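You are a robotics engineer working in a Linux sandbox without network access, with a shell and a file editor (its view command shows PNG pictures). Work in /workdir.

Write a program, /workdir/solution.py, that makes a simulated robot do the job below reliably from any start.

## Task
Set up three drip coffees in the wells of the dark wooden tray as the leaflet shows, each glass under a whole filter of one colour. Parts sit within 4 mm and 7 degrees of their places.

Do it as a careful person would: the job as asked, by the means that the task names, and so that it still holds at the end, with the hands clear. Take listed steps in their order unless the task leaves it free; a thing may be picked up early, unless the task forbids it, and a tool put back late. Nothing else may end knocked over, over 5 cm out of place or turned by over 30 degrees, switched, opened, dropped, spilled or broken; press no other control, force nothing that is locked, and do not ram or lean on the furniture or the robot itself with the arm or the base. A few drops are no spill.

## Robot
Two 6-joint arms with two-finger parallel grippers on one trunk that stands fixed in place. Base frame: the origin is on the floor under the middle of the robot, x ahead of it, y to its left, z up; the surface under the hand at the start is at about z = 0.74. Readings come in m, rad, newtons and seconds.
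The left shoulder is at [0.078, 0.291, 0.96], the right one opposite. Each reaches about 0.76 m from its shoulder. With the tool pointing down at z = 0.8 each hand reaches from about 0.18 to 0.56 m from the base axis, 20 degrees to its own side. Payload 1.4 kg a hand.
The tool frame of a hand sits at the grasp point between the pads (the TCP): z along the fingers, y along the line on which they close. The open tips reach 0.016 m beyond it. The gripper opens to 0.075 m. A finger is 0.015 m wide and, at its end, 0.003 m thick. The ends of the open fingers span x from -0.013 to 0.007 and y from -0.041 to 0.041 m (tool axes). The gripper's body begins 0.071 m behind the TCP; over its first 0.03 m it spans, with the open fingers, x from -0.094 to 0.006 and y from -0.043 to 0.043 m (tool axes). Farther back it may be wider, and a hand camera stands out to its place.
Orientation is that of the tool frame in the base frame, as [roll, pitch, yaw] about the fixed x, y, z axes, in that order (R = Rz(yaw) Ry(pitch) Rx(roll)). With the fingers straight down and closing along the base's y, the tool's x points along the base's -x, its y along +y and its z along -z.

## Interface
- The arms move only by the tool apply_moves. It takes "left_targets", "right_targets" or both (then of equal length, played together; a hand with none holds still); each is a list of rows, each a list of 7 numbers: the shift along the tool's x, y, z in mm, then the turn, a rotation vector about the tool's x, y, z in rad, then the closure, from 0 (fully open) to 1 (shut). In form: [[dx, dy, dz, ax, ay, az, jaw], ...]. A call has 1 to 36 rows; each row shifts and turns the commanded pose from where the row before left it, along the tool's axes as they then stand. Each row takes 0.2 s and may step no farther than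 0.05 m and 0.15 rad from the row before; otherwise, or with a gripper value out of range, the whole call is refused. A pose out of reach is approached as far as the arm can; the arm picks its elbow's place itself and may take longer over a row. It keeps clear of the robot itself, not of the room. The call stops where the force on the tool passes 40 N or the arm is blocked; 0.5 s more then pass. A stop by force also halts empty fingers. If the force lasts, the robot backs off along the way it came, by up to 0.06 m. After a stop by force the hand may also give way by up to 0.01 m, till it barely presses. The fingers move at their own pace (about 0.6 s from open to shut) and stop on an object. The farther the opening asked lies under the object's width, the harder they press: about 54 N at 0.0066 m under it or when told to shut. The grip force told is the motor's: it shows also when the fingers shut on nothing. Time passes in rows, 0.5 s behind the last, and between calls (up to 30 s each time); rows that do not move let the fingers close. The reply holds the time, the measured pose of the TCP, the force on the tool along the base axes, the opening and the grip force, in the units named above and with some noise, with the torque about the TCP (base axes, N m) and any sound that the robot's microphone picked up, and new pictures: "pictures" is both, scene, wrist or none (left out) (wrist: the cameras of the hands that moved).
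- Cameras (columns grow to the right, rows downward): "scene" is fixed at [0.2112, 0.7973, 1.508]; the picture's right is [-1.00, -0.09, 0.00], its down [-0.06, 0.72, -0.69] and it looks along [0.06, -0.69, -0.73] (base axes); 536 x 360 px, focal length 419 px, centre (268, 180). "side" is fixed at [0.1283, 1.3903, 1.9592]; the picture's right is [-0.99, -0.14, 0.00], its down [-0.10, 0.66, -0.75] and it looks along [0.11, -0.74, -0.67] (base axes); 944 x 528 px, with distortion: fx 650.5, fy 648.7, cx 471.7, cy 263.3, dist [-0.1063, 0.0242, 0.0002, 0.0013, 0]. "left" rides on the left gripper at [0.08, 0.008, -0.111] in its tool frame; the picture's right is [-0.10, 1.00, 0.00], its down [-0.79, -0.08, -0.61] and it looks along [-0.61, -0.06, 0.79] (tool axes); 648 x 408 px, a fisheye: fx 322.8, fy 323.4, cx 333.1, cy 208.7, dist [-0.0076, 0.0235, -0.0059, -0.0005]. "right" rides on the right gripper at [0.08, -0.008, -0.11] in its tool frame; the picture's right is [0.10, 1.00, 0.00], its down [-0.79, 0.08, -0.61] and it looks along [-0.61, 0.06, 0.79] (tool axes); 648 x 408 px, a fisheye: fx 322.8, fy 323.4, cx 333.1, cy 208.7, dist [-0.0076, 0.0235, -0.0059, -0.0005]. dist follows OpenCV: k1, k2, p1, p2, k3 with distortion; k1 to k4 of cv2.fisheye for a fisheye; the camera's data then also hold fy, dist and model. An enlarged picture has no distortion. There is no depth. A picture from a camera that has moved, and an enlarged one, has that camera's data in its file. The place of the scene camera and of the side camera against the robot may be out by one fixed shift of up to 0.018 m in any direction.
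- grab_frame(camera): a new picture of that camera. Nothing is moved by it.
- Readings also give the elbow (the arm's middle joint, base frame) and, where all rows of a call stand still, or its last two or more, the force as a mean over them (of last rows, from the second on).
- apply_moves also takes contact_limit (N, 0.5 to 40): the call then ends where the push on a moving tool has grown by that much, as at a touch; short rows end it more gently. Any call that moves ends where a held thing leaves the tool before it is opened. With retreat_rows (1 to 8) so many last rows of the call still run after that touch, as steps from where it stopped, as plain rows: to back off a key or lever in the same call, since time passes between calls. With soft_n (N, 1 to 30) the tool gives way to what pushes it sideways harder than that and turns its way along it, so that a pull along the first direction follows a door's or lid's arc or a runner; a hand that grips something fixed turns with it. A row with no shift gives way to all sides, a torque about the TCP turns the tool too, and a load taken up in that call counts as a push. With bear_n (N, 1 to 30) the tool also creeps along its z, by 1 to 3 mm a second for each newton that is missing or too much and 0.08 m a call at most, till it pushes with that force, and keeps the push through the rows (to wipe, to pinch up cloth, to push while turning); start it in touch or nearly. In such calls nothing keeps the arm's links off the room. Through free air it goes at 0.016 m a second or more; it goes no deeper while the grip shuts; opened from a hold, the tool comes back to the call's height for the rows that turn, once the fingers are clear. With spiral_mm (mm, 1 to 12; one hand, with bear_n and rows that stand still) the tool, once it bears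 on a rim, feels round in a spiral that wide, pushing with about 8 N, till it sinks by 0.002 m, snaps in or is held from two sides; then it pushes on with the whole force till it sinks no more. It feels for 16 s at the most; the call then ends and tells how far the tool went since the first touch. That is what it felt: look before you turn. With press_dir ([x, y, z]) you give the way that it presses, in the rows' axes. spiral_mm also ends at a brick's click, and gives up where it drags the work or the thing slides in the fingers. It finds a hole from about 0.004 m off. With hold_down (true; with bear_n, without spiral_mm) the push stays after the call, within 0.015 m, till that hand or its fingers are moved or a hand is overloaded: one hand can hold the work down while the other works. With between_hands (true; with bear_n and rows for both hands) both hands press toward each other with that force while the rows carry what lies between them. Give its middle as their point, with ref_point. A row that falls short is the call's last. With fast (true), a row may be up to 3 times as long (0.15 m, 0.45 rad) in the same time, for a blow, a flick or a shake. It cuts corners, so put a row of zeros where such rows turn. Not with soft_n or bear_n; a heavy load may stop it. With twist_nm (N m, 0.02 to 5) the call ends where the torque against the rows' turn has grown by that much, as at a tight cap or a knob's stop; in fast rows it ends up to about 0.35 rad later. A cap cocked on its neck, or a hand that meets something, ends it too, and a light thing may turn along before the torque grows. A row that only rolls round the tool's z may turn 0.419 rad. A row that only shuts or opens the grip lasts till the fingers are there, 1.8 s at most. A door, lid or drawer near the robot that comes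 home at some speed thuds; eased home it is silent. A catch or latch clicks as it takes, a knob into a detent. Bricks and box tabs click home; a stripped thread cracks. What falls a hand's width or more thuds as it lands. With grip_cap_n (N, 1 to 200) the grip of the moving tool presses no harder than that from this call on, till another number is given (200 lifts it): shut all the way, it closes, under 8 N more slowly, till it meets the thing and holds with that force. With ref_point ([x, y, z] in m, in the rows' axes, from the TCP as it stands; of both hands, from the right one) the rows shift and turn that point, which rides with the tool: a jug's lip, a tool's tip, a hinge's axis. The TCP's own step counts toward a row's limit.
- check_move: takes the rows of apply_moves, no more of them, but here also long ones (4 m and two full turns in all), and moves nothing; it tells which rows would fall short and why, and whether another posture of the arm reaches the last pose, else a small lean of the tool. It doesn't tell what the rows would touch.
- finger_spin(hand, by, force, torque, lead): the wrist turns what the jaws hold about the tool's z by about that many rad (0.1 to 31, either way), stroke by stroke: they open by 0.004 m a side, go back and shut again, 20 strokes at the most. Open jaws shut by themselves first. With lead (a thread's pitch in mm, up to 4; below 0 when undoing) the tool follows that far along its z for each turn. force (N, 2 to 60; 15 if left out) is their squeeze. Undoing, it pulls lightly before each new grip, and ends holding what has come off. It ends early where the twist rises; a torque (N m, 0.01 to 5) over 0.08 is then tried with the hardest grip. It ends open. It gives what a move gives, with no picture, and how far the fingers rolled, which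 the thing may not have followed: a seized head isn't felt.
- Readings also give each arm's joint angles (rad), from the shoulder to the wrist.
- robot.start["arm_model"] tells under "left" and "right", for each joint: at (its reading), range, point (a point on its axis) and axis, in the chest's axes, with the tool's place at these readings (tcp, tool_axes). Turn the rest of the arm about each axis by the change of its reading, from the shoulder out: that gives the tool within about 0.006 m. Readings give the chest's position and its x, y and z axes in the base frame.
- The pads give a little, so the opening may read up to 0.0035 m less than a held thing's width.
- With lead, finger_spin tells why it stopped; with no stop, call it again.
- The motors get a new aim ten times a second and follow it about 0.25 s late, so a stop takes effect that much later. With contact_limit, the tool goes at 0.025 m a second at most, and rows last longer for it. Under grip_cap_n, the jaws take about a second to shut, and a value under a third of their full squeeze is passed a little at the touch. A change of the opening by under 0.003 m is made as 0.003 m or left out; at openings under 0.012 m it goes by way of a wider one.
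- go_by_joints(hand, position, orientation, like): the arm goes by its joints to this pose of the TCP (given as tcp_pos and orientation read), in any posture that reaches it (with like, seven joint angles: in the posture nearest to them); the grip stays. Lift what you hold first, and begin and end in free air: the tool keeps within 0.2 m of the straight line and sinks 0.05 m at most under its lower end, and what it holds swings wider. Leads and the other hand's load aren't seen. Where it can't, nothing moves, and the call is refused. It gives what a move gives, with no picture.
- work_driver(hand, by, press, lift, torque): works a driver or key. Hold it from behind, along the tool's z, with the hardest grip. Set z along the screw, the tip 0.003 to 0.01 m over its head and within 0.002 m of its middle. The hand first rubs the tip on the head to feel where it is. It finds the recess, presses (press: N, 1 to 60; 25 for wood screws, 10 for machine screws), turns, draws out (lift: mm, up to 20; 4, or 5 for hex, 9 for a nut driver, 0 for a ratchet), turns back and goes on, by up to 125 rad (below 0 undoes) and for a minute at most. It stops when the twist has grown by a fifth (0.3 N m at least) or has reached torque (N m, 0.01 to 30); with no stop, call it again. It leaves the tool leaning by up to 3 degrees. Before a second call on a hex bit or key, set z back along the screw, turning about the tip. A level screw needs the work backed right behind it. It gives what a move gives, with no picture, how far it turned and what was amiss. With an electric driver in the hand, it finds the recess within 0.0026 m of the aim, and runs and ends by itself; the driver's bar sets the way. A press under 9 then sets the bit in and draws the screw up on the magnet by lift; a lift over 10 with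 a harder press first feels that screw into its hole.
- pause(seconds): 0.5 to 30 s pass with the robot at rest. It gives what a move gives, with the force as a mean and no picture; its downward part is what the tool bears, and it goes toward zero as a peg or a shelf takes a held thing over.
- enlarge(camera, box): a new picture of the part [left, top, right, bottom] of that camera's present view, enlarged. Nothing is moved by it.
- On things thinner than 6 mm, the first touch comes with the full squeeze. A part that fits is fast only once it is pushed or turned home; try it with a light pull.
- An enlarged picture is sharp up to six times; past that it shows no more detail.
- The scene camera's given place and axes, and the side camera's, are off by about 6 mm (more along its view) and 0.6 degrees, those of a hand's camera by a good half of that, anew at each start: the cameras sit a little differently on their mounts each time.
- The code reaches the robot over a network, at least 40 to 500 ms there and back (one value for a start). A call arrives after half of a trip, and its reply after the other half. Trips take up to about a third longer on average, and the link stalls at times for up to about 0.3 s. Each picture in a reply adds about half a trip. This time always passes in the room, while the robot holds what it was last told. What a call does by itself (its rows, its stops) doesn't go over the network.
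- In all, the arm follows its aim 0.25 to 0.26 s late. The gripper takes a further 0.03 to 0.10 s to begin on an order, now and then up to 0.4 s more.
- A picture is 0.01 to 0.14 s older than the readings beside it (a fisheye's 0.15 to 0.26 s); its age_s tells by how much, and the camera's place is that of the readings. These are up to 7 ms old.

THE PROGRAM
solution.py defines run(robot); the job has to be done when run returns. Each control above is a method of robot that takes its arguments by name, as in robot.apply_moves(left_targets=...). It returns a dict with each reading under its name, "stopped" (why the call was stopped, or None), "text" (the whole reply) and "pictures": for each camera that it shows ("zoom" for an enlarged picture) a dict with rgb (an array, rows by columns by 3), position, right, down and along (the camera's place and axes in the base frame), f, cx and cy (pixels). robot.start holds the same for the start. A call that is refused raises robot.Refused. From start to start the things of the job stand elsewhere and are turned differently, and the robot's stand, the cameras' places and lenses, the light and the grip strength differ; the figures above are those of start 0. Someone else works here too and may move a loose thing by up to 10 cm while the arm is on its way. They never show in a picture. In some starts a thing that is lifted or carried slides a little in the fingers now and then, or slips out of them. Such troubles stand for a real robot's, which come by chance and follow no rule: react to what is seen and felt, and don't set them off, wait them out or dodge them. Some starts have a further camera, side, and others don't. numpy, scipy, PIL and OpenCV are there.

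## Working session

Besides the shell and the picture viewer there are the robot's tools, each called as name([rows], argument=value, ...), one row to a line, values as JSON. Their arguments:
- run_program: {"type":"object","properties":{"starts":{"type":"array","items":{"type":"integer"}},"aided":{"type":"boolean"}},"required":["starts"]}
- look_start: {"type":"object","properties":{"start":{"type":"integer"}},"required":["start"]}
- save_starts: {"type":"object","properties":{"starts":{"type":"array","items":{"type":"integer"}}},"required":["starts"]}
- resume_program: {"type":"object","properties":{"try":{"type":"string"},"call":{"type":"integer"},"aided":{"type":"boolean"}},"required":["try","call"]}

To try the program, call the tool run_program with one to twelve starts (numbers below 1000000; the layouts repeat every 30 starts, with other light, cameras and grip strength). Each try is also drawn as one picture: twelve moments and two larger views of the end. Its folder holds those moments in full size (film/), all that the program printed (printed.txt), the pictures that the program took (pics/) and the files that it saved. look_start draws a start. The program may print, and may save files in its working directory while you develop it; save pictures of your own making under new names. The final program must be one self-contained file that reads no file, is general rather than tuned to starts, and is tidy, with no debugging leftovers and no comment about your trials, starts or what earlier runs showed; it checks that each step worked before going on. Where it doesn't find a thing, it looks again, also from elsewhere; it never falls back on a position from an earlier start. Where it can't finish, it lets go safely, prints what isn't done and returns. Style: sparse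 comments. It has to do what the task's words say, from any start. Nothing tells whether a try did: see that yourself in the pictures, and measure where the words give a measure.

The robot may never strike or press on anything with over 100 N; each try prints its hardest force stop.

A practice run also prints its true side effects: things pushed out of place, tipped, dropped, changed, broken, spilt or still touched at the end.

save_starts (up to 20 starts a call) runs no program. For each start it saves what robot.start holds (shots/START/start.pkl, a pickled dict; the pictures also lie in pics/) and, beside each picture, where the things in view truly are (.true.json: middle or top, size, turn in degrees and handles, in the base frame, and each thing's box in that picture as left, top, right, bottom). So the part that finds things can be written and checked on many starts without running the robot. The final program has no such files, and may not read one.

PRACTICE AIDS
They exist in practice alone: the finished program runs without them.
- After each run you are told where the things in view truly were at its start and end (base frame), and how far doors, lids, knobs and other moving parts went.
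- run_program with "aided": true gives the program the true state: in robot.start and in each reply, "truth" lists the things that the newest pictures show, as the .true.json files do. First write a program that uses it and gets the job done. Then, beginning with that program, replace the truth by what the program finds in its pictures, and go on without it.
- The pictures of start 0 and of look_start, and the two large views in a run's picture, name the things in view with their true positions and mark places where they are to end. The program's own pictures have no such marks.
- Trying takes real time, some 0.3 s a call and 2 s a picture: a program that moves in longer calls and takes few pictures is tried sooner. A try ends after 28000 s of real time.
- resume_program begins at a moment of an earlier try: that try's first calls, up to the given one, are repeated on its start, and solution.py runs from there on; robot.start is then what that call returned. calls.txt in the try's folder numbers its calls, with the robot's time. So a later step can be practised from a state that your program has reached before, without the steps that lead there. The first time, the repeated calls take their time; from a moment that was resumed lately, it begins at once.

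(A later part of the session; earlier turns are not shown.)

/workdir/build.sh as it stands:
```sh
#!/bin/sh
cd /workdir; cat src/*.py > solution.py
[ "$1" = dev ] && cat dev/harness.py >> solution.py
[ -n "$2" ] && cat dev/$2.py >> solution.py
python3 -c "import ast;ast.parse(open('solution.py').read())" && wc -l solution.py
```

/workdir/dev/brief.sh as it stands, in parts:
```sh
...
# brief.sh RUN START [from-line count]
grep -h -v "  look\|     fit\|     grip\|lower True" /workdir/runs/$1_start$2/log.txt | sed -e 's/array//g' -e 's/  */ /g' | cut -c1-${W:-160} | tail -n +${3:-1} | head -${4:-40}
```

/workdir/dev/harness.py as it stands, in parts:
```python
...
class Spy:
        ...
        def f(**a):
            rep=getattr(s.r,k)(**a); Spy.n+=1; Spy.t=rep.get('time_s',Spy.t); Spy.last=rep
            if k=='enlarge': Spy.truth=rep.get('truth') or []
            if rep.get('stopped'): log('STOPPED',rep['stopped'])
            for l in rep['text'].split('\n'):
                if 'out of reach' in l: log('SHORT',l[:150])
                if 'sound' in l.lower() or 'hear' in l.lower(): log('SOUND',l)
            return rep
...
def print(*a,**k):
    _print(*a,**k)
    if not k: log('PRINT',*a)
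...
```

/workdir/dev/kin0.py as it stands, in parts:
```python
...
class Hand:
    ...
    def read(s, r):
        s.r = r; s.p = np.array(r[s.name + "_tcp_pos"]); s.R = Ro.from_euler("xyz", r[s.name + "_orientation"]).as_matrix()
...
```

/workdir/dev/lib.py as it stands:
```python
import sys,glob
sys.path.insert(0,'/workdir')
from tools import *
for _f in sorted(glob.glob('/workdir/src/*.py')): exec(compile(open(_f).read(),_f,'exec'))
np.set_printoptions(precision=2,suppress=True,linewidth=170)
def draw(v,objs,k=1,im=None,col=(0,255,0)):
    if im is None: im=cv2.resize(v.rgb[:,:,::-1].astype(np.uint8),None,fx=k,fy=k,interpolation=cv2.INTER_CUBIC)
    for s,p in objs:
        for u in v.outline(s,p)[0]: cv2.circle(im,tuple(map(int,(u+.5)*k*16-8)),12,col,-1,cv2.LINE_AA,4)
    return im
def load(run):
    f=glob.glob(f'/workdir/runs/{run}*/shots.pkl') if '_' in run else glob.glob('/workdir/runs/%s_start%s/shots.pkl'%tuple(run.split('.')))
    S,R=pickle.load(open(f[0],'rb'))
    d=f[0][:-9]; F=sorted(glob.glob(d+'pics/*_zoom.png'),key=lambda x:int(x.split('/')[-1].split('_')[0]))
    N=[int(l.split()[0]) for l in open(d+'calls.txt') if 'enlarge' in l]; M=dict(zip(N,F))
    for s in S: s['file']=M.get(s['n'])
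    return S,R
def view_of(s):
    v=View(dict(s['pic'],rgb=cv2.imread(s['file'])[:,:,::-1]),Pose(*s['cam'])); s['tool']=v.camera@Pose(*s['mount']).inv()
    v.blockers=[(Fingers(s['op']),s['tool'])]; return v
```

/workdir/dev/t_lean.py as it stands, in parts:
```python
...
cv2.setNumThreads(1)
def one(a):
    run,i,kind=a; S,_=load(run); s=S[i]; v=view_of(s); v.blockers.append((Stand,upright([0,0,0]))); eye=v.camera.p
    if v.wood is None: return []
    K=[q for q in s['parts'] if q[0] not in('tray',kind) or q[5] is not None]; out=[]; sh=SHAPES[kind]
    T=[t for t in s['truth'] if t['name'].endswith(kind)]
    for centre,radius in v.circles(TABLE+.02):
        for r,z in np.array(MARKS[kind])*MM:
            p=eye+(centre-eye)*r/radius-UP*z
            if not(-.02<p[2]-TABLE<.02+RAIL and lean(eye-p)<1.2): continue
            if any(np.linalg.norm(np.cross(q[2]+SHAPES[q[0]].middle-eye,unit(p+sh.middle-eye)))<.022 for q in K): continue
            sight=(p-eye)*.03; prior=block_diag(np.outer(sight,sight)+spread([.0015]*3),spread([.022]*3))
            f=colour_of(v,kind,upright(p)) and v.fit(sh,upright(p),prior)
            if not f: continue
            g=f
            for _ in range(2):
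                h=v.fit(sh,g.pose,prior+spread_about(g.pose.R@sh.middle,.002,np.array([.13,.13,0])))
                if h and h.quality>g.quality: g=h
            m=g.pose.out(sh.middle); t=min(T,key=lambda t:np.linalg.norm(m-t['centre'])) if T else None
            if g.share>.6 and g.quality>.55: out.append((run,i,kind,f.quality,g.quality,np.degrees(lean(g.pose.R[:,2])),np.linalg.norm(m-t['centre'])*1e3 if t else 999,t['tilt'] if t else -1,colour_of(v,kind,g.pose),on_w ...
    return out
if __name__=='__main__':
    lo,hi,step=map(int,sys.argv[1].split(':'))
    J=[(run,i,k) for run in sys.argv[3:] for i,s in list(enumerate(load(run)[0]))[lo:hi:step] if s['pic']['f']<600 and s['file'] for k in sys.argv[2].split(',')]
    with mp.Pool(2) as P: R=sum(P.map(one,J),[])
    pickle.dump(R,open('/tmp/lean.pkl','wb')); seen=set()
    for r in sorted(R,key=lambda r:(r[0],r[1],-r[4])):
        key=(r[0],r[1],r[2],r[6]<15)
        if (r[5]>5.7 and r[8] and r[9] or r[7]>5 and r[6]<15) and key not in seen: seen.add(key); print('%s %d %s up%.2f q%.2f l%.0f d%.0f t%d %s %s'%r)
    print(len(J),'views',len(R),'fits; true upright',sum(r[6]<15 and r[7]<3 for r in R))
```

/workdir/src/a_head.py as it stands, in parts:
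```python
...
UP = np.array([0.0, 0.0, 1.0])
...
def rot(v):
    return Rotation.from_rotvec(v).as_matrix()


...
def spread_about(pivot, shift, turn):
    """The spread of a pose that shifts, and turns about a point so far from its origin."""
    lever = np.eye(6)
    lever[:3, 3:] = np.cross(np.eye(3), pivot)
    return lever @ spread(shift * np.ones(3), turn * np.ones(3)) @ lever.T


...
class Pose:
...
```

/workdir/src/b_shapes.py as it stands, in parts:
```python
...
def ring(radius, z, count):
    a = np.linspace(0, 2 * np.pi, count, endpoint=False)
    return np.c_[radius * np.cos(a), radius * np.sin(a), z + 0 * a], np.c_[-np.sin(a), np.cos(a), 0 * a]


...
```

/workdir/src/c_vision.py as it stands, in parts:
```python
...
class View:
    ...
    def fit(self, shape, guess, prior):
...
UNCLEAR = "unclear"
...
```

run_program(starts=[1311,1314,1315,1316], aided=true)

```text
start 1311: the program ran to its end; ended at 1133 s after 885 calls; force stops 0; side effects: none; picture: runs/056_start1311/film.png
truly, at the start (base frame, m): coffee tray middle [0.415, -0.018, 0.749], turned 81.0 degrees; coffee glass middle [0.305, 0.218, 0.779], turned 175.0 degrees; red filter plate middle [0.507, 0.345, 0.772], turned -94.0 degrees; red filter chamber middle [0.278, -0.479, 0.768], turned 151.0 degrees; red filter press middle [0.272, -0.022, 0.756], turned 29.0 degrees; red filter lid middle [0.445, -0.295, 0.754], turned -117.0 degrees; coffee glass middle [0.478, 0.24, 0.779], turned 102.0 degrees; gold filter plate middle [0.627, 0.337, 0.772], turned -94.0 degrees; gold filter chamber middle [0.265, -0.181, 0.768], turned 98.0 degrees; gold filter press middle [0.323, -0.387, 0.756], turned 43.0 degrees; gold filter lid middle [0.489, -0.452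, 0.754], turned 62.0 degrees; coffee glass middle [0.574, 0.144, 0.779], turned 164.0 degrees; blue filter plate middle [0.387, 0.354, 0.772], turned -94.0 degrees; blue filter chamber middle [0.291, -0.292, 0.768], turned 61.0 degrees; blue filter press middle [0.259, 0.065, 0.756], turned -32.0 degrees; blue filter lid middle [0.591, -0.453, 0.754], turned -137.0 degrees
truly, at the end (base frame, m): coffee tray middle [0.415, -0.018, 0.749], turned 81.0 degrees; coffee glass middle [0.415, -0.019, 0.79], turned 151.0 degrees; red filter plate middle [0.433, 0.095, 0.831], turned -129.0 degrees; red filter chamber middle [0.432, 0.095, 0.859], turned -167.0 degrees; red filter press middle [0.272, -0.022, 0.756], turned 29.0 degrees; red filter lid middle [0.445, -0.295, 0.754], turned -117.0 degrees; coffee glass middle [0.432, 0.095, 0.79], turned 81.0 degrees; gold filter plate middle [0.414, -0.019, 0.831], turned -140.0 degrees; gold filter chamber middle [0.413, -0.019, 0.859], turned 32.0 degrees; gold filter press middle [0.323, -0.387, 0.756], turned 43.0 degrees; gold filter lid middle [0.489, -0.452, 0.754], turned 62.0 degrees; coffee glass middle [0.398, -0.133, 0.79], turned 129.0 degrees; blue filter plate middle [0.398, -0.131, 0.831], turned -156.0 degrees; blue filter chamber middle [0.396, -0.131, 0.859], turned 54.0 degrees; blue filter press middle [0.259, 0.065, 0.756], turned -32.0 degrees; blue filter lid middle [0.591, -0.453, 0.754], turned -137.0 degrees
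Trouble: dropped on purpose
Trouble: dropped on purpose
Trouble: dropped on purpose
Not in place: red press, gold press, blue press, red lid, gold lid, blue lid
VERDICT ['red press d199 t0 z0.740', 'red lid d391 t0 z0.740', 'gold press d380 t0 z0.740', 'gold lid d440 t0 z0.740'] worst 440.3
calls 884 sim 1132.8 real 902

start 1314: the program ran to its end; ended at 1567 s after 992 calls; force stops 0; side effects: none; picture: runs/056_start1314/film.png
truly, at the start (base frame, m): coffee tray middle [0.53, 0.05, 0.749], turned -90.0 degrees; coffee glass middle [0.451, 0.337, 0.779], turned -157.0 degrees; red filter plate middle [0.524, 0.444, 0.772], turned -98.0 degrees; red filter chamber middle [0.648, -0.11, 0.768], turned 103.0 degrees; red filter press middle [0.698, 0.135, 0.756], turned -55.0 degrees; red filter lid middle [0.391, -0.292, 0.754], turned -138.0 degrees; coffee glass middle [0.379, 0.177, 0.779], turned 129.0 degrees; gold filter plate middle [0.643, 0.427, 0.772], turned -98.0 degrees; gold filter chamber middle [0.438, -0.191, 0.768], turned -34.0 degrees; gold filter press middle [0.414, 0.022, 0.756], turned -6.0 degrees; gold filter lid middle [0.57, -0.211, 0.754], turned 35.0 degrees; coffee glass middle [0.588, 0.305, 0.779], turned 100.0 degrees; blue filter plate middle [0.405, 0.461, 0.772], turned -98.0 degrees; blue filter chamber middle [0.396, -0.429, 0.768], turned -107.0 degrees; blue filter press middle [0.655, 0.001, 0.756], turned -127.0 degrees; blue filter lid middle [0.687, -0.291, 0.754], turned 38.0 degrees
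truly, at the end (base frame, m): coffee tray middle [0.53, 0.05, 0.749], turned -90.0 degrees; coffee glass middle [0.529, -0.066, 0.79], turned 159.0 degrees; red filter plate middle [0.529, 0.165, 0.831], turned -132.0 degrees; red filter chamber middle [0.529, 0.165, 0.859], turned 79.0 degrees; red filter press middle [0.698, 0.135, 0.756], turned -55.0 degrees; red filter lid middle [0.391, -0.292, 0.754], turned -138.0 degrees; coffee glass middle [0.53, 0.049, 0.79], turned 123.0 degrees; gold filter plate middle [0.53, 0.048, 0.831], turned -140.0 degrees; gold filter chamber middle [0.53, 0.049, 0.859], turned 1.0 degrees; gold filter press middle [0.414, 0.022, 0.756], turned -6.0 degrees; gold filter lid middle [0.57, -0.211, 0.754], turned 35.0 degrees; coffee glass middle [0.528, 0.165, 0.79], turned 79.0 degrees; blue filter plate middle [0.529, -0.066, 0.831], turned -162.0 degrees; blue filter chamber middle [0.531, -0.066, 0.859], turned -13.0 degrees; blue filter press middle [0.488, -0.322, 0.757], turned 167.0 degrees; blue filter lid middle [0.687, -0.291, 0.754], turned 38.0 degrees
Trouble: dropped on purpose
Trouble: dropped on purpose
Trouble: dropped on purpose
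Not in place: red press, gold press, blue press, red lid, gold lid, blue lid
VERDICT ['red press d171 t0 z0.740', 'red lid d478 t0 z0.740', 'gold press d119 t0 z0.740', 'gold lid d264 t0 z0.740'] worst 477.7
calls 991 sim 1566.0 real 1142

start 1315: the program ran to its end; ended at 1092 s after 860 calls; force stops 0; side effects: none; picture: runs/056_start1315/film.png
truly, at the start (base frame, m): coffee tray middle [0.413, 0.067, 0.749], turned -86.0 degrees; coffee glass middle [0.288, 0.348, 0.779], turned 91.0 degrees; red filter plate middle [0.494, 0.474, 0.772], turned -93.0 degrees; red filter chamber middle [0.631, -0.172, 0.768], turned -151.0 degrees; red filter press middle [0.585, 0.059, 0.756], turned 148.0 degrees; red filter lid middle [0.375, -0.412, 0.754], turned 3.0 degrees; coffee glass middle [0.378, 0.326, 0.779], turned 147.0 degrees; gold filter plate middle [0.613, 0.468, 0.772], turned -93.0 degrees; gold filter chamber middle [0.578, -0.055, 0.768], turned 62.0 degrees; gold filter press middle [0.276, -0.037, 0.756], turned -100.0 degrees; gold filter lid middle [0.538, -0.447, 0.754], turned 57.0 degrees; coffee glass middle [0.582, 0.325, 0.779], turned 67.0 degrees; blue filter plate middle [0.374, 0.48, 0.772], turned -93.0 degrees; blue filter chamber middle [0.282, -0.252, 0.768], turned 170.0 degrees; blue filter press middle [0.269, 0.058, 0.756], turned -136.0 degrees; blue filter lid middle [0.542, -0.302, 0.754], turned 74.0 degrees
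truly, at the end (base frame, m): coffee tray middle [0.413, 0.067, 0.749], turned -86.0 degrees; coffee glass middle [0.407, 0.182, 0.79], turned 60.0 degrees; red filter plate middle [0.407, 0.181, 0.831], turned -135.0 degrees; red filter chamber middle [0.406, 0.181, 0.859], turned -149.0 degrees; red filter press middle [0.585, 0.059, 0.756], turned 148.0 degrees; red filter lid middle [0.375, -0.412, 0.754], turned 3.0 degrees; coffee glass middle [0.413, 0.067, 0.79], turned 108.0 degrees; gold filter plate middle [0.413, 0.066, 0.831], turned -151.0 degrees; gold filter chamber middle [0.412, 0.066, 0.859], turned 74.0 degrees; gold filter press middle [0.276, -0.037, 0.756], turned -100.0 degrees; gold filter lid middle [0.538, -0.447, 0.754], turned 57.0 degrees; coffee glass middle [0.422, -0.048, 0.79], turned 20.0 degrees; blue filter plate middle [0.421, -0.048, 0.831], turned -167.0 degrees; blue filter chamber middle [0.421, -0.047, 0.859], turned 149.0 degrees; blue filter press middle [0.269, 0.058, 0.756], turned -136.0 degrees; blue filter lid middle [0.542, -0.302, 0.754], turned 74.0 degrees
Trouble: dropped on purpose
Trouble: dropped on purpose
Trouble: dropped on purpose
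Not in place: red press, gold press, blue press, red lid, gold lid, blue lid
VERDICT ['red press d218 t0 z0.740', 'red lid d594 t0 z0.740', 'gold press d172 t0 z0.740', 'gold lid d529 t0 z0.740'] worst 594.5
calls 859 sim 1092.2 real 870

start 1316: the program ran to its end; ended at 1077 s after 780 calls; force stops 0; side effects: none; picture: runs/056_start1316/film.png
truly, at the start (base frame, m): coffee tray middle [0.412, 0.041, 0.749], turned -81.0 degrees; coffee glass middle [0.352, 0.325, 0.779], turned -54.0 degrees; red filter plate middle [0.393, 0.473, 0.772], turned -80.0 degrees; red filter chamber middle [0.635, -0.291, 0.768], turned -18.0 degrees; red filter press middle [0.402, -0.232, 0.756], turned -164.0 degrees; red filter lid middle [0.528, -0.289, 0.754], turned 163.0 degrees; coffee glass middle [0.571, 0.134, 0.779], turned -97.0 degrees; gold filter plate middle [0.511, 0.494, 0.772], turned -80.0 degrees; gold filter chamber middle [0.274, 0.053, 0.768], turned 112.0 degrees; gold filter press middle [0.267, -0.12, 0.756], turned -153.0 degrees; gold filter lid middle [0.403, -0.448, 0.754], turned 109.0 degrees; coffee glass middle [0.455, 0.289, 0.779], turned -167.0 degrees; blue filter plate middle [0.275, 0.451, 0.772], turned -80.0 degrees; blue filter chamber middle [0.281, -0.267, 0.768], turned 40.0 degrees; blue filter press middle [0.273, 0.152, 0.756], turned -45.0 degrees; blue filter lid middle [0.576, -0.177, 0.754], turned -126.0 degrees
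truly, at the end (base frame, m): coffee tray middle [0.412, 0.041, 0.749], turned -81.0 degrees; coffee glass middle [0.413, 0.04, 0.79], turned -96.0 degrees; red filter plate middle [0.392, 0.153, 0.831], turned -132.0 degrees; red filter chamber middle [0.392, 0.154, 0.859], turned 106.0 degrees; red filter press middle [0.402, -0.232, 0.756], turned -164.0 degrees; red filter lid middle [0.528, -0.289, 0.754], turned 163.0 degrees; coffee glass middle [0.431, -0.074, 0.79], turned -136.0 degrees; gold filter plate middle [0.413, 0.04, 0.831], turned -139.0 degrees; gold filter chamber middle [0.413, 0.04, 0.859], turned 104.0 degrees; gold filter press middle [0.267, -0.12, 0.756], turned -153.0 degrees; gold filter lid middle [0.403, -0.448, 0.754], turned 109.0 degrees; coffee glass middle [0.392, 0.154, 0.79], turned 171.0 degrees; blue filter plate middle [0.43, -0.075, 0.831], turned 165.0 degrees; blue filter chamber middle [0.43, -0.074, 0.859], turned 89.0 degrees; blue filter press middle [0.268, 0.241, 0.757], turned -40.0 degrees; blue filter lid middle [0.576, -0.177, 0.754], turned -126.0 degrees
Trouble: the right arm stopped: stopped in row 7 (right hand): the held thing left the tool; the commanded pose is now the measured one
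Trouble: dropped on purpose
Trouble: dropped on purpose
Not in place: red press, gold press, blue press, red lid, gold lid, blue lid
VERDICT ['red press d387 t0 z0.740', 'red lid d463 t0 z0.740', 'gold press d217 t0 z0.740', 'gold lid d489 t0 z0.740'] worst 489.1
calls 779 sim 1076.8 real 857
```

```bash
cd /workdir && for s in 1311 1314 1315 1316; do echo == $s; grep -h "PICK.*chamber\|placed.*chamber\|TOPPLED\|DROP\|KEPT\|lower False\|picked False\|placed blue press" runs/056_start$s/log.txt | sed -e 's/array//g' -e 's/  */ /g' -e 's/true rel.*//' | cut -c1-125; done | head -90
```

```text
== 1311
 347 405 PICK gold chamber right tilt 1.0 cost 0.0 slot 1 spot False 
 376 446 DROP gold chamber [ 255.0 -190.0 740.0] -0.4 -1
 410 504 TOPPLED? gold chamber [ 273.6 -195.9 766.0] az -21 lean 85 merit 0.75 true (([ 275.0, -198.0]), 88)
 416 516 PICK blue chamber right tilt -0.6 cost 0.3 slot 2 spot False 
 440 543 DROP blue chamber [ 345.0 -280.0 740.0] -0.8 1
 474 601 TOPPLED? blue chamber [ 330.2 -268.7 763.7] az 133 lean 88 merit 0.74 true (([ 331.0, -271.0]), 88)
 480 614 PICK red chamber right tilt -0.4 cost 1.0 slot 0 spot False 
 506 643 DROP red chamber [ 375.0 -475.0 740.0] -0.5 1
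 540 698 TOPPLED? red chamber [ 358.1 -464.8 766.3] az 149 lean 88 merit 0.81 true (([ 358.0, -466.0]), 88)
 546 710 PICK red chamber right tilt -0.5 cost 4.5 slot None spot [ 420.0 -385.0 740.0] 
 590 762 placed red chamber truth (([ 421.0, -384.0, 740.0]), 0) 
 590 762 PICK red chamber right tilt 0.5 cost 0.8 slot 0 spot False 
 638 814 placed red chamber truth (([432.0, 95.0, 831.0]), 0) 
 638 814 PICK blue chamber left tilt -0.7 cost 5.5 slot None spot [315.0 185.0 740.0] 
 704 898 lower False 22 off [-3.9 -2.5 5.2] turn [-0.6 1.2 0.2] spare 148 F [-0.7 -0.3 8.4]
 708 903 placed blue chamber truth (([319.0, 183.0, 737.0]), 15) 
 708 903 PICK blue chamber right tilt 0.4 cost 0.1 slot 2 spot False 
 765 972 placed blue chamber truth (([ 396.0, -131.0, 831.0]), 0) 
 765 972 PICK gold chamber right tilt 0.9 cost 3.4 slot None spot [390.0 245.0 740.0] 
 824 1038 placed gold chamber truth (([396.0, 242.0, 740.0]), 1) 
 824 1038 PICK gold chamber left tilt 0.3 cost 0.0 slot 1 spot False 
 872 1100 placed gold chamber truth (([413.0, -19.0, 831.0]), 0) 
== 1314
 366 554 placed blue press truth (([ 488.0, -322.0, 740.0]), 2) 
 411 621 PICK blue chamber right tilt 1.0 cost 0.3 slot 2 spot False 
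 437 664 DROP blue chamber [ 405.0 -415.0 740.0] 0.6 -1
 471 732 TOPPLED? blue chamber [ 424.9 -411.2 765.3] az 32 lean 88 merit 0.76 true (([ 429.0, -407.0]), 88)
 477 746 PICK gold chamber right tilt -0.5 cost 1.7 slot 1 spot False 
 499 777 DROP gold chamber [375.0 170.0 740.0] 0.7 1
 530 836 TOPPLED? gold chamber [366.5 147.2 766.3] az -137 lean 88 merit 0.65 true (([372.0, 150.0]), 88)
 536 851 PICK red chamber right tilt 1.0 cost 1.6 slot None spot [405.0 -85.0 740.0] 
 564 906 DROP red chamber [ 450.0 -205.0 740.0] 0.1 -1
 599 977 TOPPLED? red chamber [ 470.6 -206.9 765.7] az 5 lean 88 merit 0.83 true (([ 475.0, -205.0]), 88)
 605 992 PICK blue chamber right tilt 1.1 cost 3.9 slot None spot [ 570.0 -310.0 740.0] 
 654 1066 placed blue chamber truth (([ 574.0, -306.0, 740.0]), 0) 
 654 1066 PICK blue chamber right tilt 0.4 cost 0.3 slot 2 spot False 
 710 1137 placed blue chamber truth (([531.0, -66.0, 831.0]), 0) 
 710 1137 PICK gold chamber left tilt -0.6 cost 4.0 slot None spot [420.0 275.0 740.0] 
 763 1220 placed gold chamber truth (([425.0, 274.0, 740.0]), 0) 
 763 1220 PICK gold chamber left tilt 0.4 cost 0.5 slot 1 spot False 
 808 1279 placed gold chamber truth (([530.0, 49.0, 831.0]), 0) 
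 808 1279 PICK red chamber right tilt 1.5 cost 3.5 slot None spot [ 385.2 -380.2 767.6] LAY
 862 1365 placed red chamber truth (([ 412.0, -394.0, 727.0]), 87) 
 862 1365 PICK red chamber right tilt 1.1 cost 4.0 slot None spot [435.0 290.0 740.0] 
 932 1458 placed red chamber truth (([443.0, 292.0, 740.0]), 1) 
 932 1458 PICK red chamber left tilt 0.3 cost 0.1 slot 0 spot False 
 979 1530 placed red chamber truth (([529.0, 165.0, 831.0]), 0) 
== 1315
 344 399 PICK blue chamber right tilt 0.8 cost 0.2 slot 2 spot False 
 369 435 DROP blue chamber [ 345.0 -295.0 740.0] 0.5 -1
 403 491 TOPPLED? blue chamber [ 350.7 -279.0 763.6] az 28 lean 89 merit 0.71 true (([ 349.0, -277.0]), 88)
 409 503 PICK gold chamber left tilt 0.7 cost 1.1 slot 1 spot False 
 441 545 DROP gold chamber [390.0 350.0 740.0] -0.4 -1
 474 605 TOPPLED? gold chamber [399.9 331.1 764.3] az -27 lean 88 merit 0.79 true (([403.0, 333.0]), 88)
 480 617 PICK red chamber right tilt 0.9 cost 2.4 slot 0 spot False 
 502 647 DROP red chamber [ 345.0 -175.0 740.0] 0.0 -1
 535 702 TOPPLED? red chamber [ 364.6 -164.7 764.2] az 3 lean 89 merit 0.80 true (([ 363.0, -163.0]), 89)
 541 714 PICK gold chamber left tilt 1.0 cost 2.4 slot None spot [480.0 395.0 740.0] 
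 582 769 placed gold chamber truth (([485.0, 396.0, 743.0]), 1) 
 582 769 PICK gold chamber left tilt 0.3 cost 0.1 slot 1 spot False 
 626 814 placed gold chamber truth (([412.0, 66.0, 831.0]), 0) 
 626 814 PICK red chamber right tilt 1.1 cost 4.0 slot None spot [345.0 320.0 740.0] 
 699 901 lower False 33 off [0.8 1.9 2.7] turn [ 0.9 -0.4 -0.0] spare 46 F [-2.9 -5.3 4.9]
 703 906 placed red chamber truth (([351.0, 322.0, 740.0]), 0) 
 703 906 PICK red chamber left tilt 0.3 cost 0.0 slot 0 spot False 
 755 967 placed red chamber truth (([406.0, 181.0, 831.0]), 0) 
 755 967 PICK blue chamber right tilt 1.0 cost 1.6 slot None spot [ 480.0 -190.0 740.0] 
 805 1026 placed blue chamber truth (([ 476.0, -190.0, 740.0]), 1) 
 805 1026 PICK blue chamber right tilt 0.3 cost 0.1 slot 2 spot False 
 848 1070 placed blue chamber truth (([421.0, -47.0, 831.0]), 0) 
== 1316
 331 404 PICK gold chamber right tilt 0.9 cost 0.0 slot 1 spot False 
 360 447 DROP gold chamber [ 375.0 -340.0 740.0] -0.5 -1
 379 485 TOPPLED? gold chamber [330.0 19.6 767.4] az -41 lean 88 merit 0.45 true (([323.0, 7.0]), 0)
 386 507 PICK gold chamber right tilt 0.4 cost 0.2 slot 1 spot False 
 431 562 placed gold chamber truth (([413.0, 40.0, 831.0]), 0) 
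 431 562 PICK blue chamber left tilt 1.0 cost 0.3 slot 2 spot False 
 456 601 DROP blue chamber [390.0 320.0 740.0] -0.6 -1
 490 665 TOPPLED? blue chamber [412.5 314.5 763.2] az -31 lean 89 merit 0.72 true (([413.0, 313.0]), 88)
 496 677 PICK red chamber right tilt -0.6 cost 1.3 slot 0 spot False 
 532 721 DROP red chamber [ 375.0 -340.0 740.0] -0.7 1
 565 780 TOPPLED? red chamber [ 364.0 -322.8 764.4] az 140 lean 88 merit 0.80 true (([ 364.0, -323.0]), 88)
 571 792 PICK blue chamber left tilt 1.1 cost 2.6 slot None spot [ 330.0 -175.0 740.0] 
 617 859 placed blue chamber truth (([ 330.0, -174.0, 740.0]), 0) 
 617 859 PICK blue chamber right tilt 0.3 cost 0.0 slot 2 spot False 
 666 919 placed blue chamber truth (([430.0, -74.0, 831.0]), 0) 
 666 919 PICK red chamber left tilt -0.6 cost 3.2 slot None spot [345.0 305.0 740.0] 
 722 999 placed red chamber truth (([347.0, 306.0, 739.0]), 2) 
 722 999 PICK red chamber left tilt 0.3 cost 0.1 slot 0 spot False 
```

```bash
cd /workdir && ./build.sh dev x_lean
```

```text
1985 solution.py
```

run_program(starts=[1317,1318,1319,1320], aided=true)

```text
start 1317: the program ran to its end; ended at 2582 s after 1336 calls; force stops 0; side effects: none; picture: runs/057_start1317/film.png
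truly, at the start (base frame, m): coffee tray middle [0.38, -0.1, 0.749], turned -90.0 degrees; coffee glass middle [0.221, 0.068, 0.779], turned 59.0 degrees; red filter plate middle [0.374, 0.224, 0.772], turned -86.0 degrees; red filter chamber middle [0.439, -0.371, 0.768], turned 65.0 degrees; red filter press middle [0.5, -0.04, 0.756], turned -173.0 degrees; red filter lid middle [0.356, -0.585, 0.754], turned 11.0 degrees; coffee glass middle [0.462, 0.431, 0.779], turned -173.0 degrees; gold filter plate middle [0.494, 0.232, 0.772], turned -86.0 degrees; gold filter chamber middle [0.56, -0.509, 0.768], turned 87.0 degrees; gold filter press middle [0.248, -0.275, 0.756], turned 81.0 degrees; gold filter lid middle [0.262, -0.586, 0.754], turned 160.0 degrees; coffee glass middle [0.501, 0.047, 0.779], turned 165.0 degrees; blue filter plate middle [0.254, 0.216, 0.772], turned -86.0 degrees; blue filter chamber middle [0.336, -0.333, 0.768], turned -97.0 degrees; blue filter press middle [0.282, -0.154, 0.756], turned -1.0 degrees; blue filter lid middle [0.523, -0.251, 0.754], turned -53.0 degrees
truly, at the end (base frame, m): coffee tray middle [0.38, -0.1, 0.749], turned -90.0 degrees; coffee glass middle [0.379, -0.215, 0.79], turned 76.0 degrees; red filter plate middle [0.38, 0.014, 0.831], turned -80.0 degrees; red filter chamber middle [0.38, 0.014, 0.859], turned 156.0 degrees; red filter press middle [0.379, 0.014, 0.869], turned 156.0 degrees; red filter lid middle [0.379, 0.015, 0.895], turned 101.0 degrees; coffee glass middle [0.38, 0.014, 0.79], turned 138.0 degrees; gold filter plate middle [0.38, -0.1, 0.831], turned -128.0 degrees; gold filter chamber middle [0.379, -0.1, 0.859], turned 170.0 degrees; gold filter press middle [0.379,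 -0.099, 0.869], turned 25.0 degrees; gold filter lid middle [0.378, -0.1, 0.895], turned 133.0 degrees; coffee glass middle [0.381, -0.101, 0.79], turned 128.0 degrees; blue filter plate middle [0.38, -0.216, 0.831], turned 176.0 degrees; blue filter chamber middle [0.379, -0.215, 0.859], turned -58.0 degrees; blue filter press middle [0.452, -0.018, 0.767], turned -91.0 degrees; blue filter lid middle [0.523, -0.251, 0.754], turned -53.0 degrees
Trouble: dropped on purpose
Trouble: dropped on purpose
Trouble: the right arm stopped: stopped in row 1 (right hand): the held thing left the tool; the commanded pose is now the measured one
Trouble: dropped on purpose
Trouble: dropped on purpose
Trouble: the right arm stopped: stopped in row 5 (right hand): the held thing left the tool; the commanded pose is now the measured one
Trouble: dropped on purpose
Trouble: dropped on purpose
Not in place: blue press, blue lid
VERDICT ['blue press d210 t34 z0.739', 'blue lid d147 t0 z0.740'] worst 209.7
calls 1335 sim 2580.7 real 1335

start 1318: the program ran to its end; ended at 1447 s after 1046 calls; force stops 0; side effects: none; picture: runs/057_start1318/film.png
truly, at the start (base frame, m): coffee tray middle [0.519, 0.082, 0.749], turned -115.0 degrees; coffee glass middle [0.354, 0.324, 0.779], turned 116.0 degrees; red filter plate middle [0.463, 0.472, 0.772], turned -83.0 degrees; red filter chamber middle [0.62, -0.418, 0.768], turned -131.0 degrees; red filter press middle [0.435, -0.17, 0.756], turned -69.0 degrees; red filter lid middle [0.392, -0.275, 0.754], turned -77.0 degrees; coffee glass middle [0.5, 0.366, 0.779], turned -75.0 degrees; gold filter plate middle [0.582, 0.487, 0.772], turned -83.0 degrees; gold filter chamber middle [0.302, -0.249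, 0.768], turned -84.0 degrees; gold filter press middle [0.305, 0.063, 0.756], turned -172.0 degrees; gold filter lid middle [0.551, -0.171, 0.754], turned 60.0 degrees; coffee glass middle [0.618, 0.376, 0.779], turned 135.0 degrees; blue filter plate middle [0.344, 0.458, 0.772], turned -83.0 degrees; blue filter chamber middle [0.484, -0.445, 0.768], turned -63.0 degrees; blue filter press middle [0.34, 0.168, 0.756], turned -8.0 degrees; blue filter lid middle [0.711, -0.304, 0.754], turned 176.0 degrees
truly, at the end (base frame, m): coffee tray middle [0.519, 0.082, 0.749], turned -115.0 degrees; coffee glass middle [0.519, 0.082, 0.79], turned 87.0 degrees; red filter plate middle [0.567, 0.186, 0.831], turned -127.0 degrees; red filter chamber middle [0.568, 0.186, 0.859], turned -45.0 degrees; red filter press middle [0.566, 0.187, 0.869], turned -31.0 degrees; red filter lid middle [0.567, 0.187, 0.895], turned -12.0 degrees; coffee glass middle [0.568, 0.185, 0.79], turned -96.0 degrees; gold filter plate middle [0.518, 0.081, 0.831], turned -127.0 degrees; gold filter chamber middle [0.632, 0.256, 0.777], turned 31.0 degrees; gold filter press middle [0.305, 0.063, 0.756], turned -172.0 degrees; gold filter lid middle [0.551, -0.171, 0.754], turned 60.0 degrees; coffee glass middle [0.472, -0.023, 0.79], turned 89.0 degrees; blue filter plate middle [0.472, -0.023, 0.831], turned 98.0 degrees; blue filter chamber middle [0.47, -0.023, 0.859], turned -17.0 degrees; blue filter press middle [0.47, -0.023, 0.869], turned -33.0 degrees; blue filter lid middle [0.47, -0.023, 0.895], turned -150.0 degrees
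Trouble: dropped on purpose
Trouble: dropped on purpose
Trouble: dropped on purpose
Trouble: dropped on purpose
Not in place: gold chamber, gold press, gold lid
VERDICT ['gold chamber d207 t27 z0.734', 'gold press d215 t0 z0.740', 'gold lid d255 t0 z0.740'] worst 255.0
calls 1045 sim 1446.8 real 911

start 1319: the program ran to its end; ended at 2317 s after 1443 calls; force stops 0; side effects: none; picture: runs/057_start1319/film.png
truly, at the start (base frame, m): coffee tray middle [0.364, 0.124, 0.749], turned -93.0 degrees; coffee glass middle [0.529, 0.239, 0.779], turned 0.0 degrees; red filter plate middle [0.402, 0.518, 0.772], turned -86.0 degrees; red filter chamber middle [0.324, -0.358, 0.768], turned -27.0 degrees; red filter press middle [0.224, 0.064, 0.756], turned 85.0 degrees; red filter lid middle [0.286, -0.222, 0.754], turned -45.0 degrees; coffee glass middle [0.241, 0.264, 0.779], turned 172.0 degrees; gold filter plate middle [0.522, 0.527, 0.772], turned -86.0 degrees; gold filter chamber middle [0.212, -0.114, 0.768], turned -85.0 degrees; gold filter press middle [0.528, 0.006, 0.756], turned -114.0 degrees; gold filter lid middle [0.507, -0.382, 0.754], turned -61.0 degrees; coffee glass middle [0.499, 0.096, 0.779], turned 116.0 degrees; blue filter plate middle [0.283, 0.509, 0.772], turned -86.0 degrees; blue filter chamber middle [0.476, -0.087, 0.768], turned -92.0 degrees; blue filter press middle [0.263, 0.357, 0.756], turned -83.0 degrees; blue filter lid middle [0.431, -0.252, 0.754], turned 26.0 degrees
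truly, at the end (base frame, m): coffee tray middle [0.364, 0.124, 0.749], turned -93.0 degrees; coffee glass middle [0.363, 0.123, 0.79], turned -34.0 degrees; red filter plate middle [0.369, 0.24, 0.831], turned -177.0 degrees; red filter chamber middle [0.369, 0.24, 0.859], turned -37.0 degrees; red filter press middle [0.36, 0.321, 0.767], turned -164.0 degrees; red filter lid middle [0.286, -0.222, 0.754], turned -45.0 degrees; coffee glass middle [0.359, 0.009, 0.79], turned 102.0 degrees; gold filter plate middle [0.363, 0.123, 0.831], turned 180.0 degrees; gold filter chamber middle [0.363, 0.123, 0.859], turned -126.0 degrees; gold filter press middle [0.364, 0.124, 0.869], turned -88.0 degrees; gold filter lid middle [0.364, 0.124, 0.895], turned 4.0 degrees; coffee glass middle [0.369, 0.24, 0.79], turned 108.0 degrees; blue filter plate middle [0.358, 0.009, 0.831], turned 112.0 degrees; blue filter chamber middle [0.358, 0.01, 0.859], turned -50.0 degrees; blue filter press middle [0.299, 0.288, 0.766], turned -103.0 degrees; blue filter lid middle [0.431, -0.252, 0.754], turned 26.0 degrees
Trouble: dropped on purpose
Trouble: dropped on purpose
Trouble: dropped on purpose
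Trouble: dropped on purpose
Trouble: dropped on purpose
Trouble: dropped on purpose
Trouble: dropped on purpose
Trouble: dropped on purpose
Not in place: red press, blue press, red lid, blue lid
VERDICT ['red press d83 t34 z0.735', 'red lid d468 t0 z0.740', 'blue press d285 t32 z0.737', 'blue lid d271 t0 z0.740'] worst 468.4
calls 1442 sim 2316.5 real 1419

start 1320: the program ran to its end; ended at 1433 s after 947 calls; force stops 0; side effects: none; picture: runs/057_start1320/film.png
truly, at the start (base frame, m): coffee tray middle [0.412, 0.048, 0.749], turned 95.0 degrees; coffee glass middle [0.273, 0.281, 0.779], turned 164.0 degrees; red filter plate middle [0.349, 0.43, 0.772], turned -89.0 degrees; red filter chamber middle [0.484, -0.232, 0.768], turned -47.0 degrees; red filter press middle [0.203, -0.113, 0.756], turned 118.0 degrees; red filter lid middle [0.318, -0.391, 0.754], turned 46.0 degrees; coffee glass middle [0.622, 0.258, 0.779], turned 136.0 degrees; gold filter plate middle [0.469, 0.432, 0.772], turned -89.0 degrees; gold filter chamber middle [0.294, -0.162, 0.768], turned 87.0 degrees; gold filter press middle [0.235, 0.042, 0.756], turned 26.0 degrees; gold filter lid middle [0.312, -0.272, 0.754], turned -101.0 degrees; coffee glass middle [0.501, 0.32, 0.779], turned -112.0 degrees; blue filter plate middle [0.229, 0.427, 0.772], turned -89.0 degrees; blue filter chamber middle [0.535, -0.045, 0.768], turned 101.0 degrees; blue filter press middle [0.252, 0.171, 0.756], turned 96.0 degrees; blue filter lid middle [0.534, -0.369, 0.754], turned 118.0 degrees
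truly, at the end (base frame, m): coffee tray middle [0.412, 0.048, 0.749], turned 95.0 degrees; coffee glass middle [0.412, 0.047, 0.79], turned 167.0 degrees; red filter plate middle [0.403, 0.162, 0.831], turned -152.0 degrees; red filter chamber middle [0.403, 0.164, 0.859], turned -3.0 degrees; red filter press middle [0.403, 0.163, 0.869], turned 98.0 degrees; red filter lid middle [0.402, 0.164, 0.895], turned 154.0 degrees; coffee glass middle [0.422, -0.068, 0.79], turned 86.0 degrees; gold filter plate middle [0.412, 0.048, 0.831], turned -123.0 degrees; gold filter chamber middle [0.413, 0.049, 0.859], turned 114.0 degrees; gold filter press middle [0.413, 0.05, 0.869], turned 35.0 degrees; gold filter lid middle [0.412, 0.05, 0.895], turned -96.0 degrees; coffee glass middle [0.402, 0.162, 0.79], turned -137.0 degrees; blue filter plate middle [0.422, -0.068, 0.831], turned -72.0 degrees; blue filter chamber middle [0.422, -0.067, 0.859], turned 129.0 degrees; blue filter press middle [0.423, -0.067, 0.869], turned 50.0 degrees; blue filter lid middle [0.422, -0.068, 0.895], turned 148.0 degrees
Trouble: dropped on purpose
Trouble: dropped on purpose
Trouble: dropped on purpose
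The three coffees are set up.
VERDICT ok worst 2.2
calls 946 sim 1432.3 real 823
```

```bash
cd /workdir && for s in 1317 1318 1319 1320; do echo == $s; grep -h "DROP\|  truth\| hunted\|picked False\|KEPT\|STOPPED" runs/057_start$s/log.txt | sed -e 's/array//g' -e 's/  */ /g' -e 's/np\.//g' -e 's/\.[0-9]//g' | cut -c1-100; done | head -100
```

```text
== 1317
 102 206 picked False open 73
 224 410 DROP red plate [326 103 806]
 252 478 hunted 10 ('red plate', True_, ([325, 107, 746]))
 252 478 truth red plate (([331, 107, 734]), 14) est lean 14
 366 663 DROP blue plate [ 458 -135 816]
 392 718 hunted 9 ('blue plate', True_, ([ 454, -129, 745]))
 392 718 truth blue plate (([ 462, -132, 734]), 14) est lean 14
 414 756 STOPPED stopped in row 1 (right hand): the held thing left the tool; the commanded pose is 
 436 794 hunted 9 ('blue plate', True_, ([ 454, -129, 745]))
 436 794 truth blue plate (([ 462, -131, 734]), 14) est lean 14
 501 898 DROP red chamber [ 450 -175 823]
 524 944 hunted 6 ('red chamber', True_, ([ 478, -181, 740]))
 524 944 truth red chamber (([ 484, -184, 740]), 0) est lean 0
 544 977 DROP blue chamber [326 92 812]
 574 1061 hunted 13 ('blue chamber', True_, ([329, 115, 740]))
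 574 1061 truth blue chamber (([333, 101, 733]), 33) est lean 0
 584 1092 picked False open 75
 600 1144 hunted 16 ('blue chamber', True_, ([327, 106, 741]))
 600 1144 truth blue chamber (([333, 101, 733]), 33) est lean 19
 622 1186 STOPPED stopped in row 5 (right hand): the held thing left the tool; the commanded pose is
 641 1221 hunted 6 ('gold chamber', True_, ([ 543, -516, 740]))
 641 1221 truth gold chamber (([ 549, -518, 740]), 0) est lean 0
 743 1387 picked False open 75
 760 1439 hunted 17 ('blue chamber', True_, ([326, 103, 739]))
 760 1439 truth blue chamber (([333, 101, 733]), 33) est lean 16
 981 1787 DROP blue press [442 -14 779]
1062 1988 hunted 63 ('blue press', False, ([ 276, -151, 740]))
1062 1988 truth blue press (([452, -18, 739]), 34) est lean 0
1126 2161 hunted 64 ('blue press', False, ([ 276, -151, 740]))
1126 2161 truth blue press (([452, -18, 739]), 34) est lean 0
1150 2203 DROP gold lid [ 361 -297 808]
1176 2254 hunted 9 ('gold lid', True_, ([ 354, -301, 746]))
1176 2254 truth gold lid (([ 360, -307, 736]), 14) est lean 16
1334 2574 hunted 63 ('blue press', False, ([ 277, -151, 740]))
1334 2574 truth blue press (([452, -18, 739]), 34) est lean 0
== 1318
 55 104 hunted 4 ('clear glass', True_, ([501, 366, 739]))
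 55 104 truth clear glass (([500, 366, 740]), 0) est lean 0
 275 331 DROP red plate [606 271 823]
 304 376 hunted 12 ('red plate', True_, ([604, 269, 744]))
 304 376 truth red plate (([604, 271, 735]), 14) est lean 13
 325 400 DROP blue plate [420 -91 775]
 353 457 hunted 10 ('blue plate', True_, ([418, -96, 746]))
 353 457 truth blue plate (([416, -98, 733]), 14) est lean 17
 467 588 DROP blue chamber [ 464 -104 773]
 495 645 hunted 10 ('blue chamber', True_, ([ 466, -105, 750]))
 495 645 truth blue chamber (([ 458, -116, 733]), 26) est lean 26
 553 724 picked False open 75
 561 742 hunted 8 ('gold chamber', True_, ([ 304, -250, 740]))
 561 742 truth gold chamber (([ 302, -249, 740]), 0) est lean 0
 585 776 DROP gold chamber [633 254 787]
 621 847 hunted 18 ('gold chamber', True_, ([614, 235, 767]))
 621 847 truth gold chamber (([632, 256, 734]), 27) est lean 79
 746 1027 hunted 18 ('gold chamber', True_, ([614, 247, 765]))
 746 1027 truth gold chamber (([632, 256, 734]), 27) est lean 86
 754 1050 picked False open 74
 766 1072 hunted 12 ('gold chamber', True_, ([629, 245, 749]))
 766 1072 truth gold chamber (([632, 256, 734]), 27) est lean 27
1044 1439 hunted 18 ('gold chamber', True_, ([628, 245, 749]))
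1044 1439 truth gold chamber (([632, 256, 734]), 27) est lean 27
== 1319
 55 112 hunted 4 ('blue press', True_, ([265, 362, 740]))
 55 112 truth blue press (([263, 357, 740]), 0) est lean 0
 230 311 DROP red plate [380 326 815]
 256 352 hunted 9 ('red plate', True_, ([380, 332, 747]))
 256 352 truth red plate (([377, 330, 734]), 14) est lean 14
 275 377 DROP blue plate [299 279 786]
 298 413 hunted 6 ('blue plate', True_, ([294, 279, 740]))
 298 413 truth blue plate (([289, 274, 732]), 14) est lean 0
 322 442 DROP gold plate [386 -73 805]
 349 496 hunted 10 ('gold plate', True_, ([387, -80, 747]))
 349 496 truth gold plate (([389, -85, 733]), 13) est lean 16
 404 573 picked False open 75
 413 586 hunted 9 ('blue plate', True_, ([294, 279, 740]))
 413 586 truth blue plate (([289, 274, 732]), 14) est lean 0
 421 602 picked False open 75
 427 611 hunted 6 ('blue plate', True_, ([294, 279, 740]))
 427 611 truth blue plate (([289, 274, 732]), 14) est lean 0
 474 676 hunted 6 ('blue plate', True_, ([294, 279, 740]))
 474 676 truth blue plate (([289, 274, 732]), 14) est lean 0
 496 709 DROP gold chamber [293 103 824]
 522 756 hunted 9 ('gold chamber', True_, ([272, 104, 740]))
 522 756 truth gold chamber (([283, 99, 733]), 28) est lean 0
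 526 764 picked False open 75
 547 797 DROP red chamber [285 15 773]
 584 880 hunted 18 ('red chamber', True_, ([280, 18, 745]))
 584 880 truth red chamber (([278, 11, 736]), 26) est lean 19
 738 1091 DROP gold press [437 105 812]
 814 1233 hunted 59 ('gold press', False, ([528, 8, 739]))
 814 1233 truth gold press (([439, 100, 735]), 28) est lean 0
 830 1266 hunted 16 ('gold press', True_, ([431, 104, 750]))
 830 1266 truth gold press (([439, 100, 735]), 28) est lean 28
 904 1352 DROP red press [367 313 783]
 977 1495 hunted 55 ('red press', False, ([224, 70, 740]))
 977 1495 truth red press (([360, 321, 735]), 34) est lean 0
1033 1606 hunted 56 ('red press', False, ([224, 70, 740]))
1033 1606 truth red press (([360, 321, 735]), 34) est lean 0
1142 1783 hunted 55 ('red press', False, ([224, 70, 740]))
1142 1783 truth red press (([360, 321, 735]), 34) est lean 0
```

```bash
cd /workdir/dev && python3 - <<'X'
s=open('t_lean.py').read()
a=s.index("            g=f\n"); b=s.index("            m=g.pose")
s=s[:a]+"""            wide=lambda p:prior+spread_about(p.R@sh.middle,.002,np.array([.11,.11,0]))
            rim=UP*z; starts=[f.pose]+[Pose(p+rim-R@rim,R) for R in rot(ring(1.,0,NS)[1]*SL)]
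            g=max(filter(None,[f]+[v.fit(sh,q,wide(q)) for q in starts]),key=lambda f:f.quality*min(f.share,.7))
            h=v.fit(sh,g.pose,wide(g.pose))
            if h and h.quality>g.quality: g=h
"""+s[b:]
s=s.replace("def one(a)","import os; NS=int(os.environ.get('NS',6)); SL=float(os.environ.get('SL',.42))\ndef one(a)")
a=s.index("if __name__"); s=s[:a]+"""if __name__=='__main__':
    kind=sys.argv[1]; J=[]; vis=0
    for run in sys.argv[3:]:
        L=[i for i,s in enumerate(load(run)[0]) if s['pic']['f']<600 and s['file'] and not s['load'] and any(t['name'].endswith(kind) and 8<t['tilt']<60 and t['centre'][2]<.785 and np.linalg.norm(t['centre']-s['cam'][0])<.36 for t in s['truth'])]
        J+=[(run,i,kind) for i in L[:int(sys.argv[2])]]
    t0=time.time()
    with mp.Pool(2) as P: R=P.map(one,J)
    print(len(J),'views %.1fs each'%((time.time()-t0)*2/len(J)))
    for j,rs in zip(J,R):
        ok=[r for r in rs if r[8] and r[8]!=UNCLEAR and r[9] and r[5]>5.7]
        t=max([r for r in ok if r[6]<8 and abs(r[5]-r[7])<6],key=lambda r:r[4],default=None); f=max([r for r in ok if not(r[6]<8 and abs(r[5]-r[7])<6)],key=lambda r:r[4],default=None)
        print(j[0][4:],j[1],t and 'T%.2f(%.2f)'%(t[4],t[3]) or '-',f and 'F%.2f/l%.0f/d%.0f'%(f[4],f[5],f[6]) or '',end='; ')
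"""
open('t_lean2.py','w').write(s)
X
python3 t_lean2.py press 26 057.1317 057.1319; echo; python3 t_lean2.py chamber 14 057.1317 057.1318 057.1319
```

```text
41 views 3.3s each
1317 190 - ; 1317 191 T0.83(0.40) ; 1317 192 - ; 1317 193 - ; 1317 196 T0.80(0.40) ; 1317 208 - ; 1317 209 - ; 1317 210 T0.82(0.43) ; 1317 211 - ; 1317 214 T0.80(0.38) ; 1317 254 - ; 1317 255 T0.83(0.40) ; 1317 256 - ; 1317 257 - ; 1317 260 T0.79(0.41) ; 1319 157 - ; 1319 158 - ; 1319 159 T0.76(0.34) ; 1319 160 - ; 1319 164 - ; 1319 165 - ; 1319 175 - ; 1319 176 - ; 1319 177 T0.76(0.42) ; 1319 178 - ; 1319 179 - ; 1319 180 T0.64(0.32) ; 1319 194 T0.81(0.47) ; 1319 195 - ; 1319 196 T0.81(0.56) ; 1319 197 - ; 1319 198 T0.72(0.43) ; 1319 200 - F0.72/l33/d8; 1319 201 - ; 1319 203 - F0.58/l12/d568; 1319 204 - ; 1319 205 - ; 1319 212 T0.81(0.46) ; 1319 213 - ; 1319 214 T0.82(0.57) ; 1319 215 - ; 
40 views 3.0s each
1317 118 T0.92(0.52) ; 1317 119 - ; 1317 120 T0.92(0.79) ; 1317 121 - F0.93/l26/d10; 1317 122 - ; 1317 124 T0.88(0.56) ; 1317 125 T0.92(0.42) ; 1317 126 - F0.84/l8/d15; 1317 127 - F0.91/l25/d11; 1317 128 T0.90(0.60) ; 1317 137 - ; 1317 153 - F0.75/l32/d9; 1317 155 T0.89(0.44) ; 1317 156 T0.90(0.42) ; 1318 102 T0.84(0.47) ; 1318 103 T0.83(0.45) ; 1318 104 T0.90(0.47) F0.89/l27/d10; 1318 105 T0.86(0.31) ; 1318 123 - F0.69/l32/d228; 1318 124 T0.91(0.32) ; 1318 125 - ; 1318 126 - F0.64/l31/d211; 1318 144 - ; 1318 145 T0.92(0.31) ; 1318 146 - ; 1318 148 T0.94(0.40) ; 1318 149 - ; 1318 150 - ; 1319 112 T0.92(0.65) F0.68/l17/d16; 1319 113 T0.90(0.81) ; 1319 114 T0.91(0.78) ; 1319 115 T0.96(0.37) ; 1319 122 T0.92(0.80) ; 1319 123 T0.94(0.78) ; 1319 124 T0.92(0.60) F0.90/l19/d7; 1319 125 T0.93(0.64) ; 1319 126 T0.93(0.75) ; 1319 127 T0.92(0.49) ; 1319 128 T0.84(0.35) ; 1319 136 T0.95(0.43) ; 
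```

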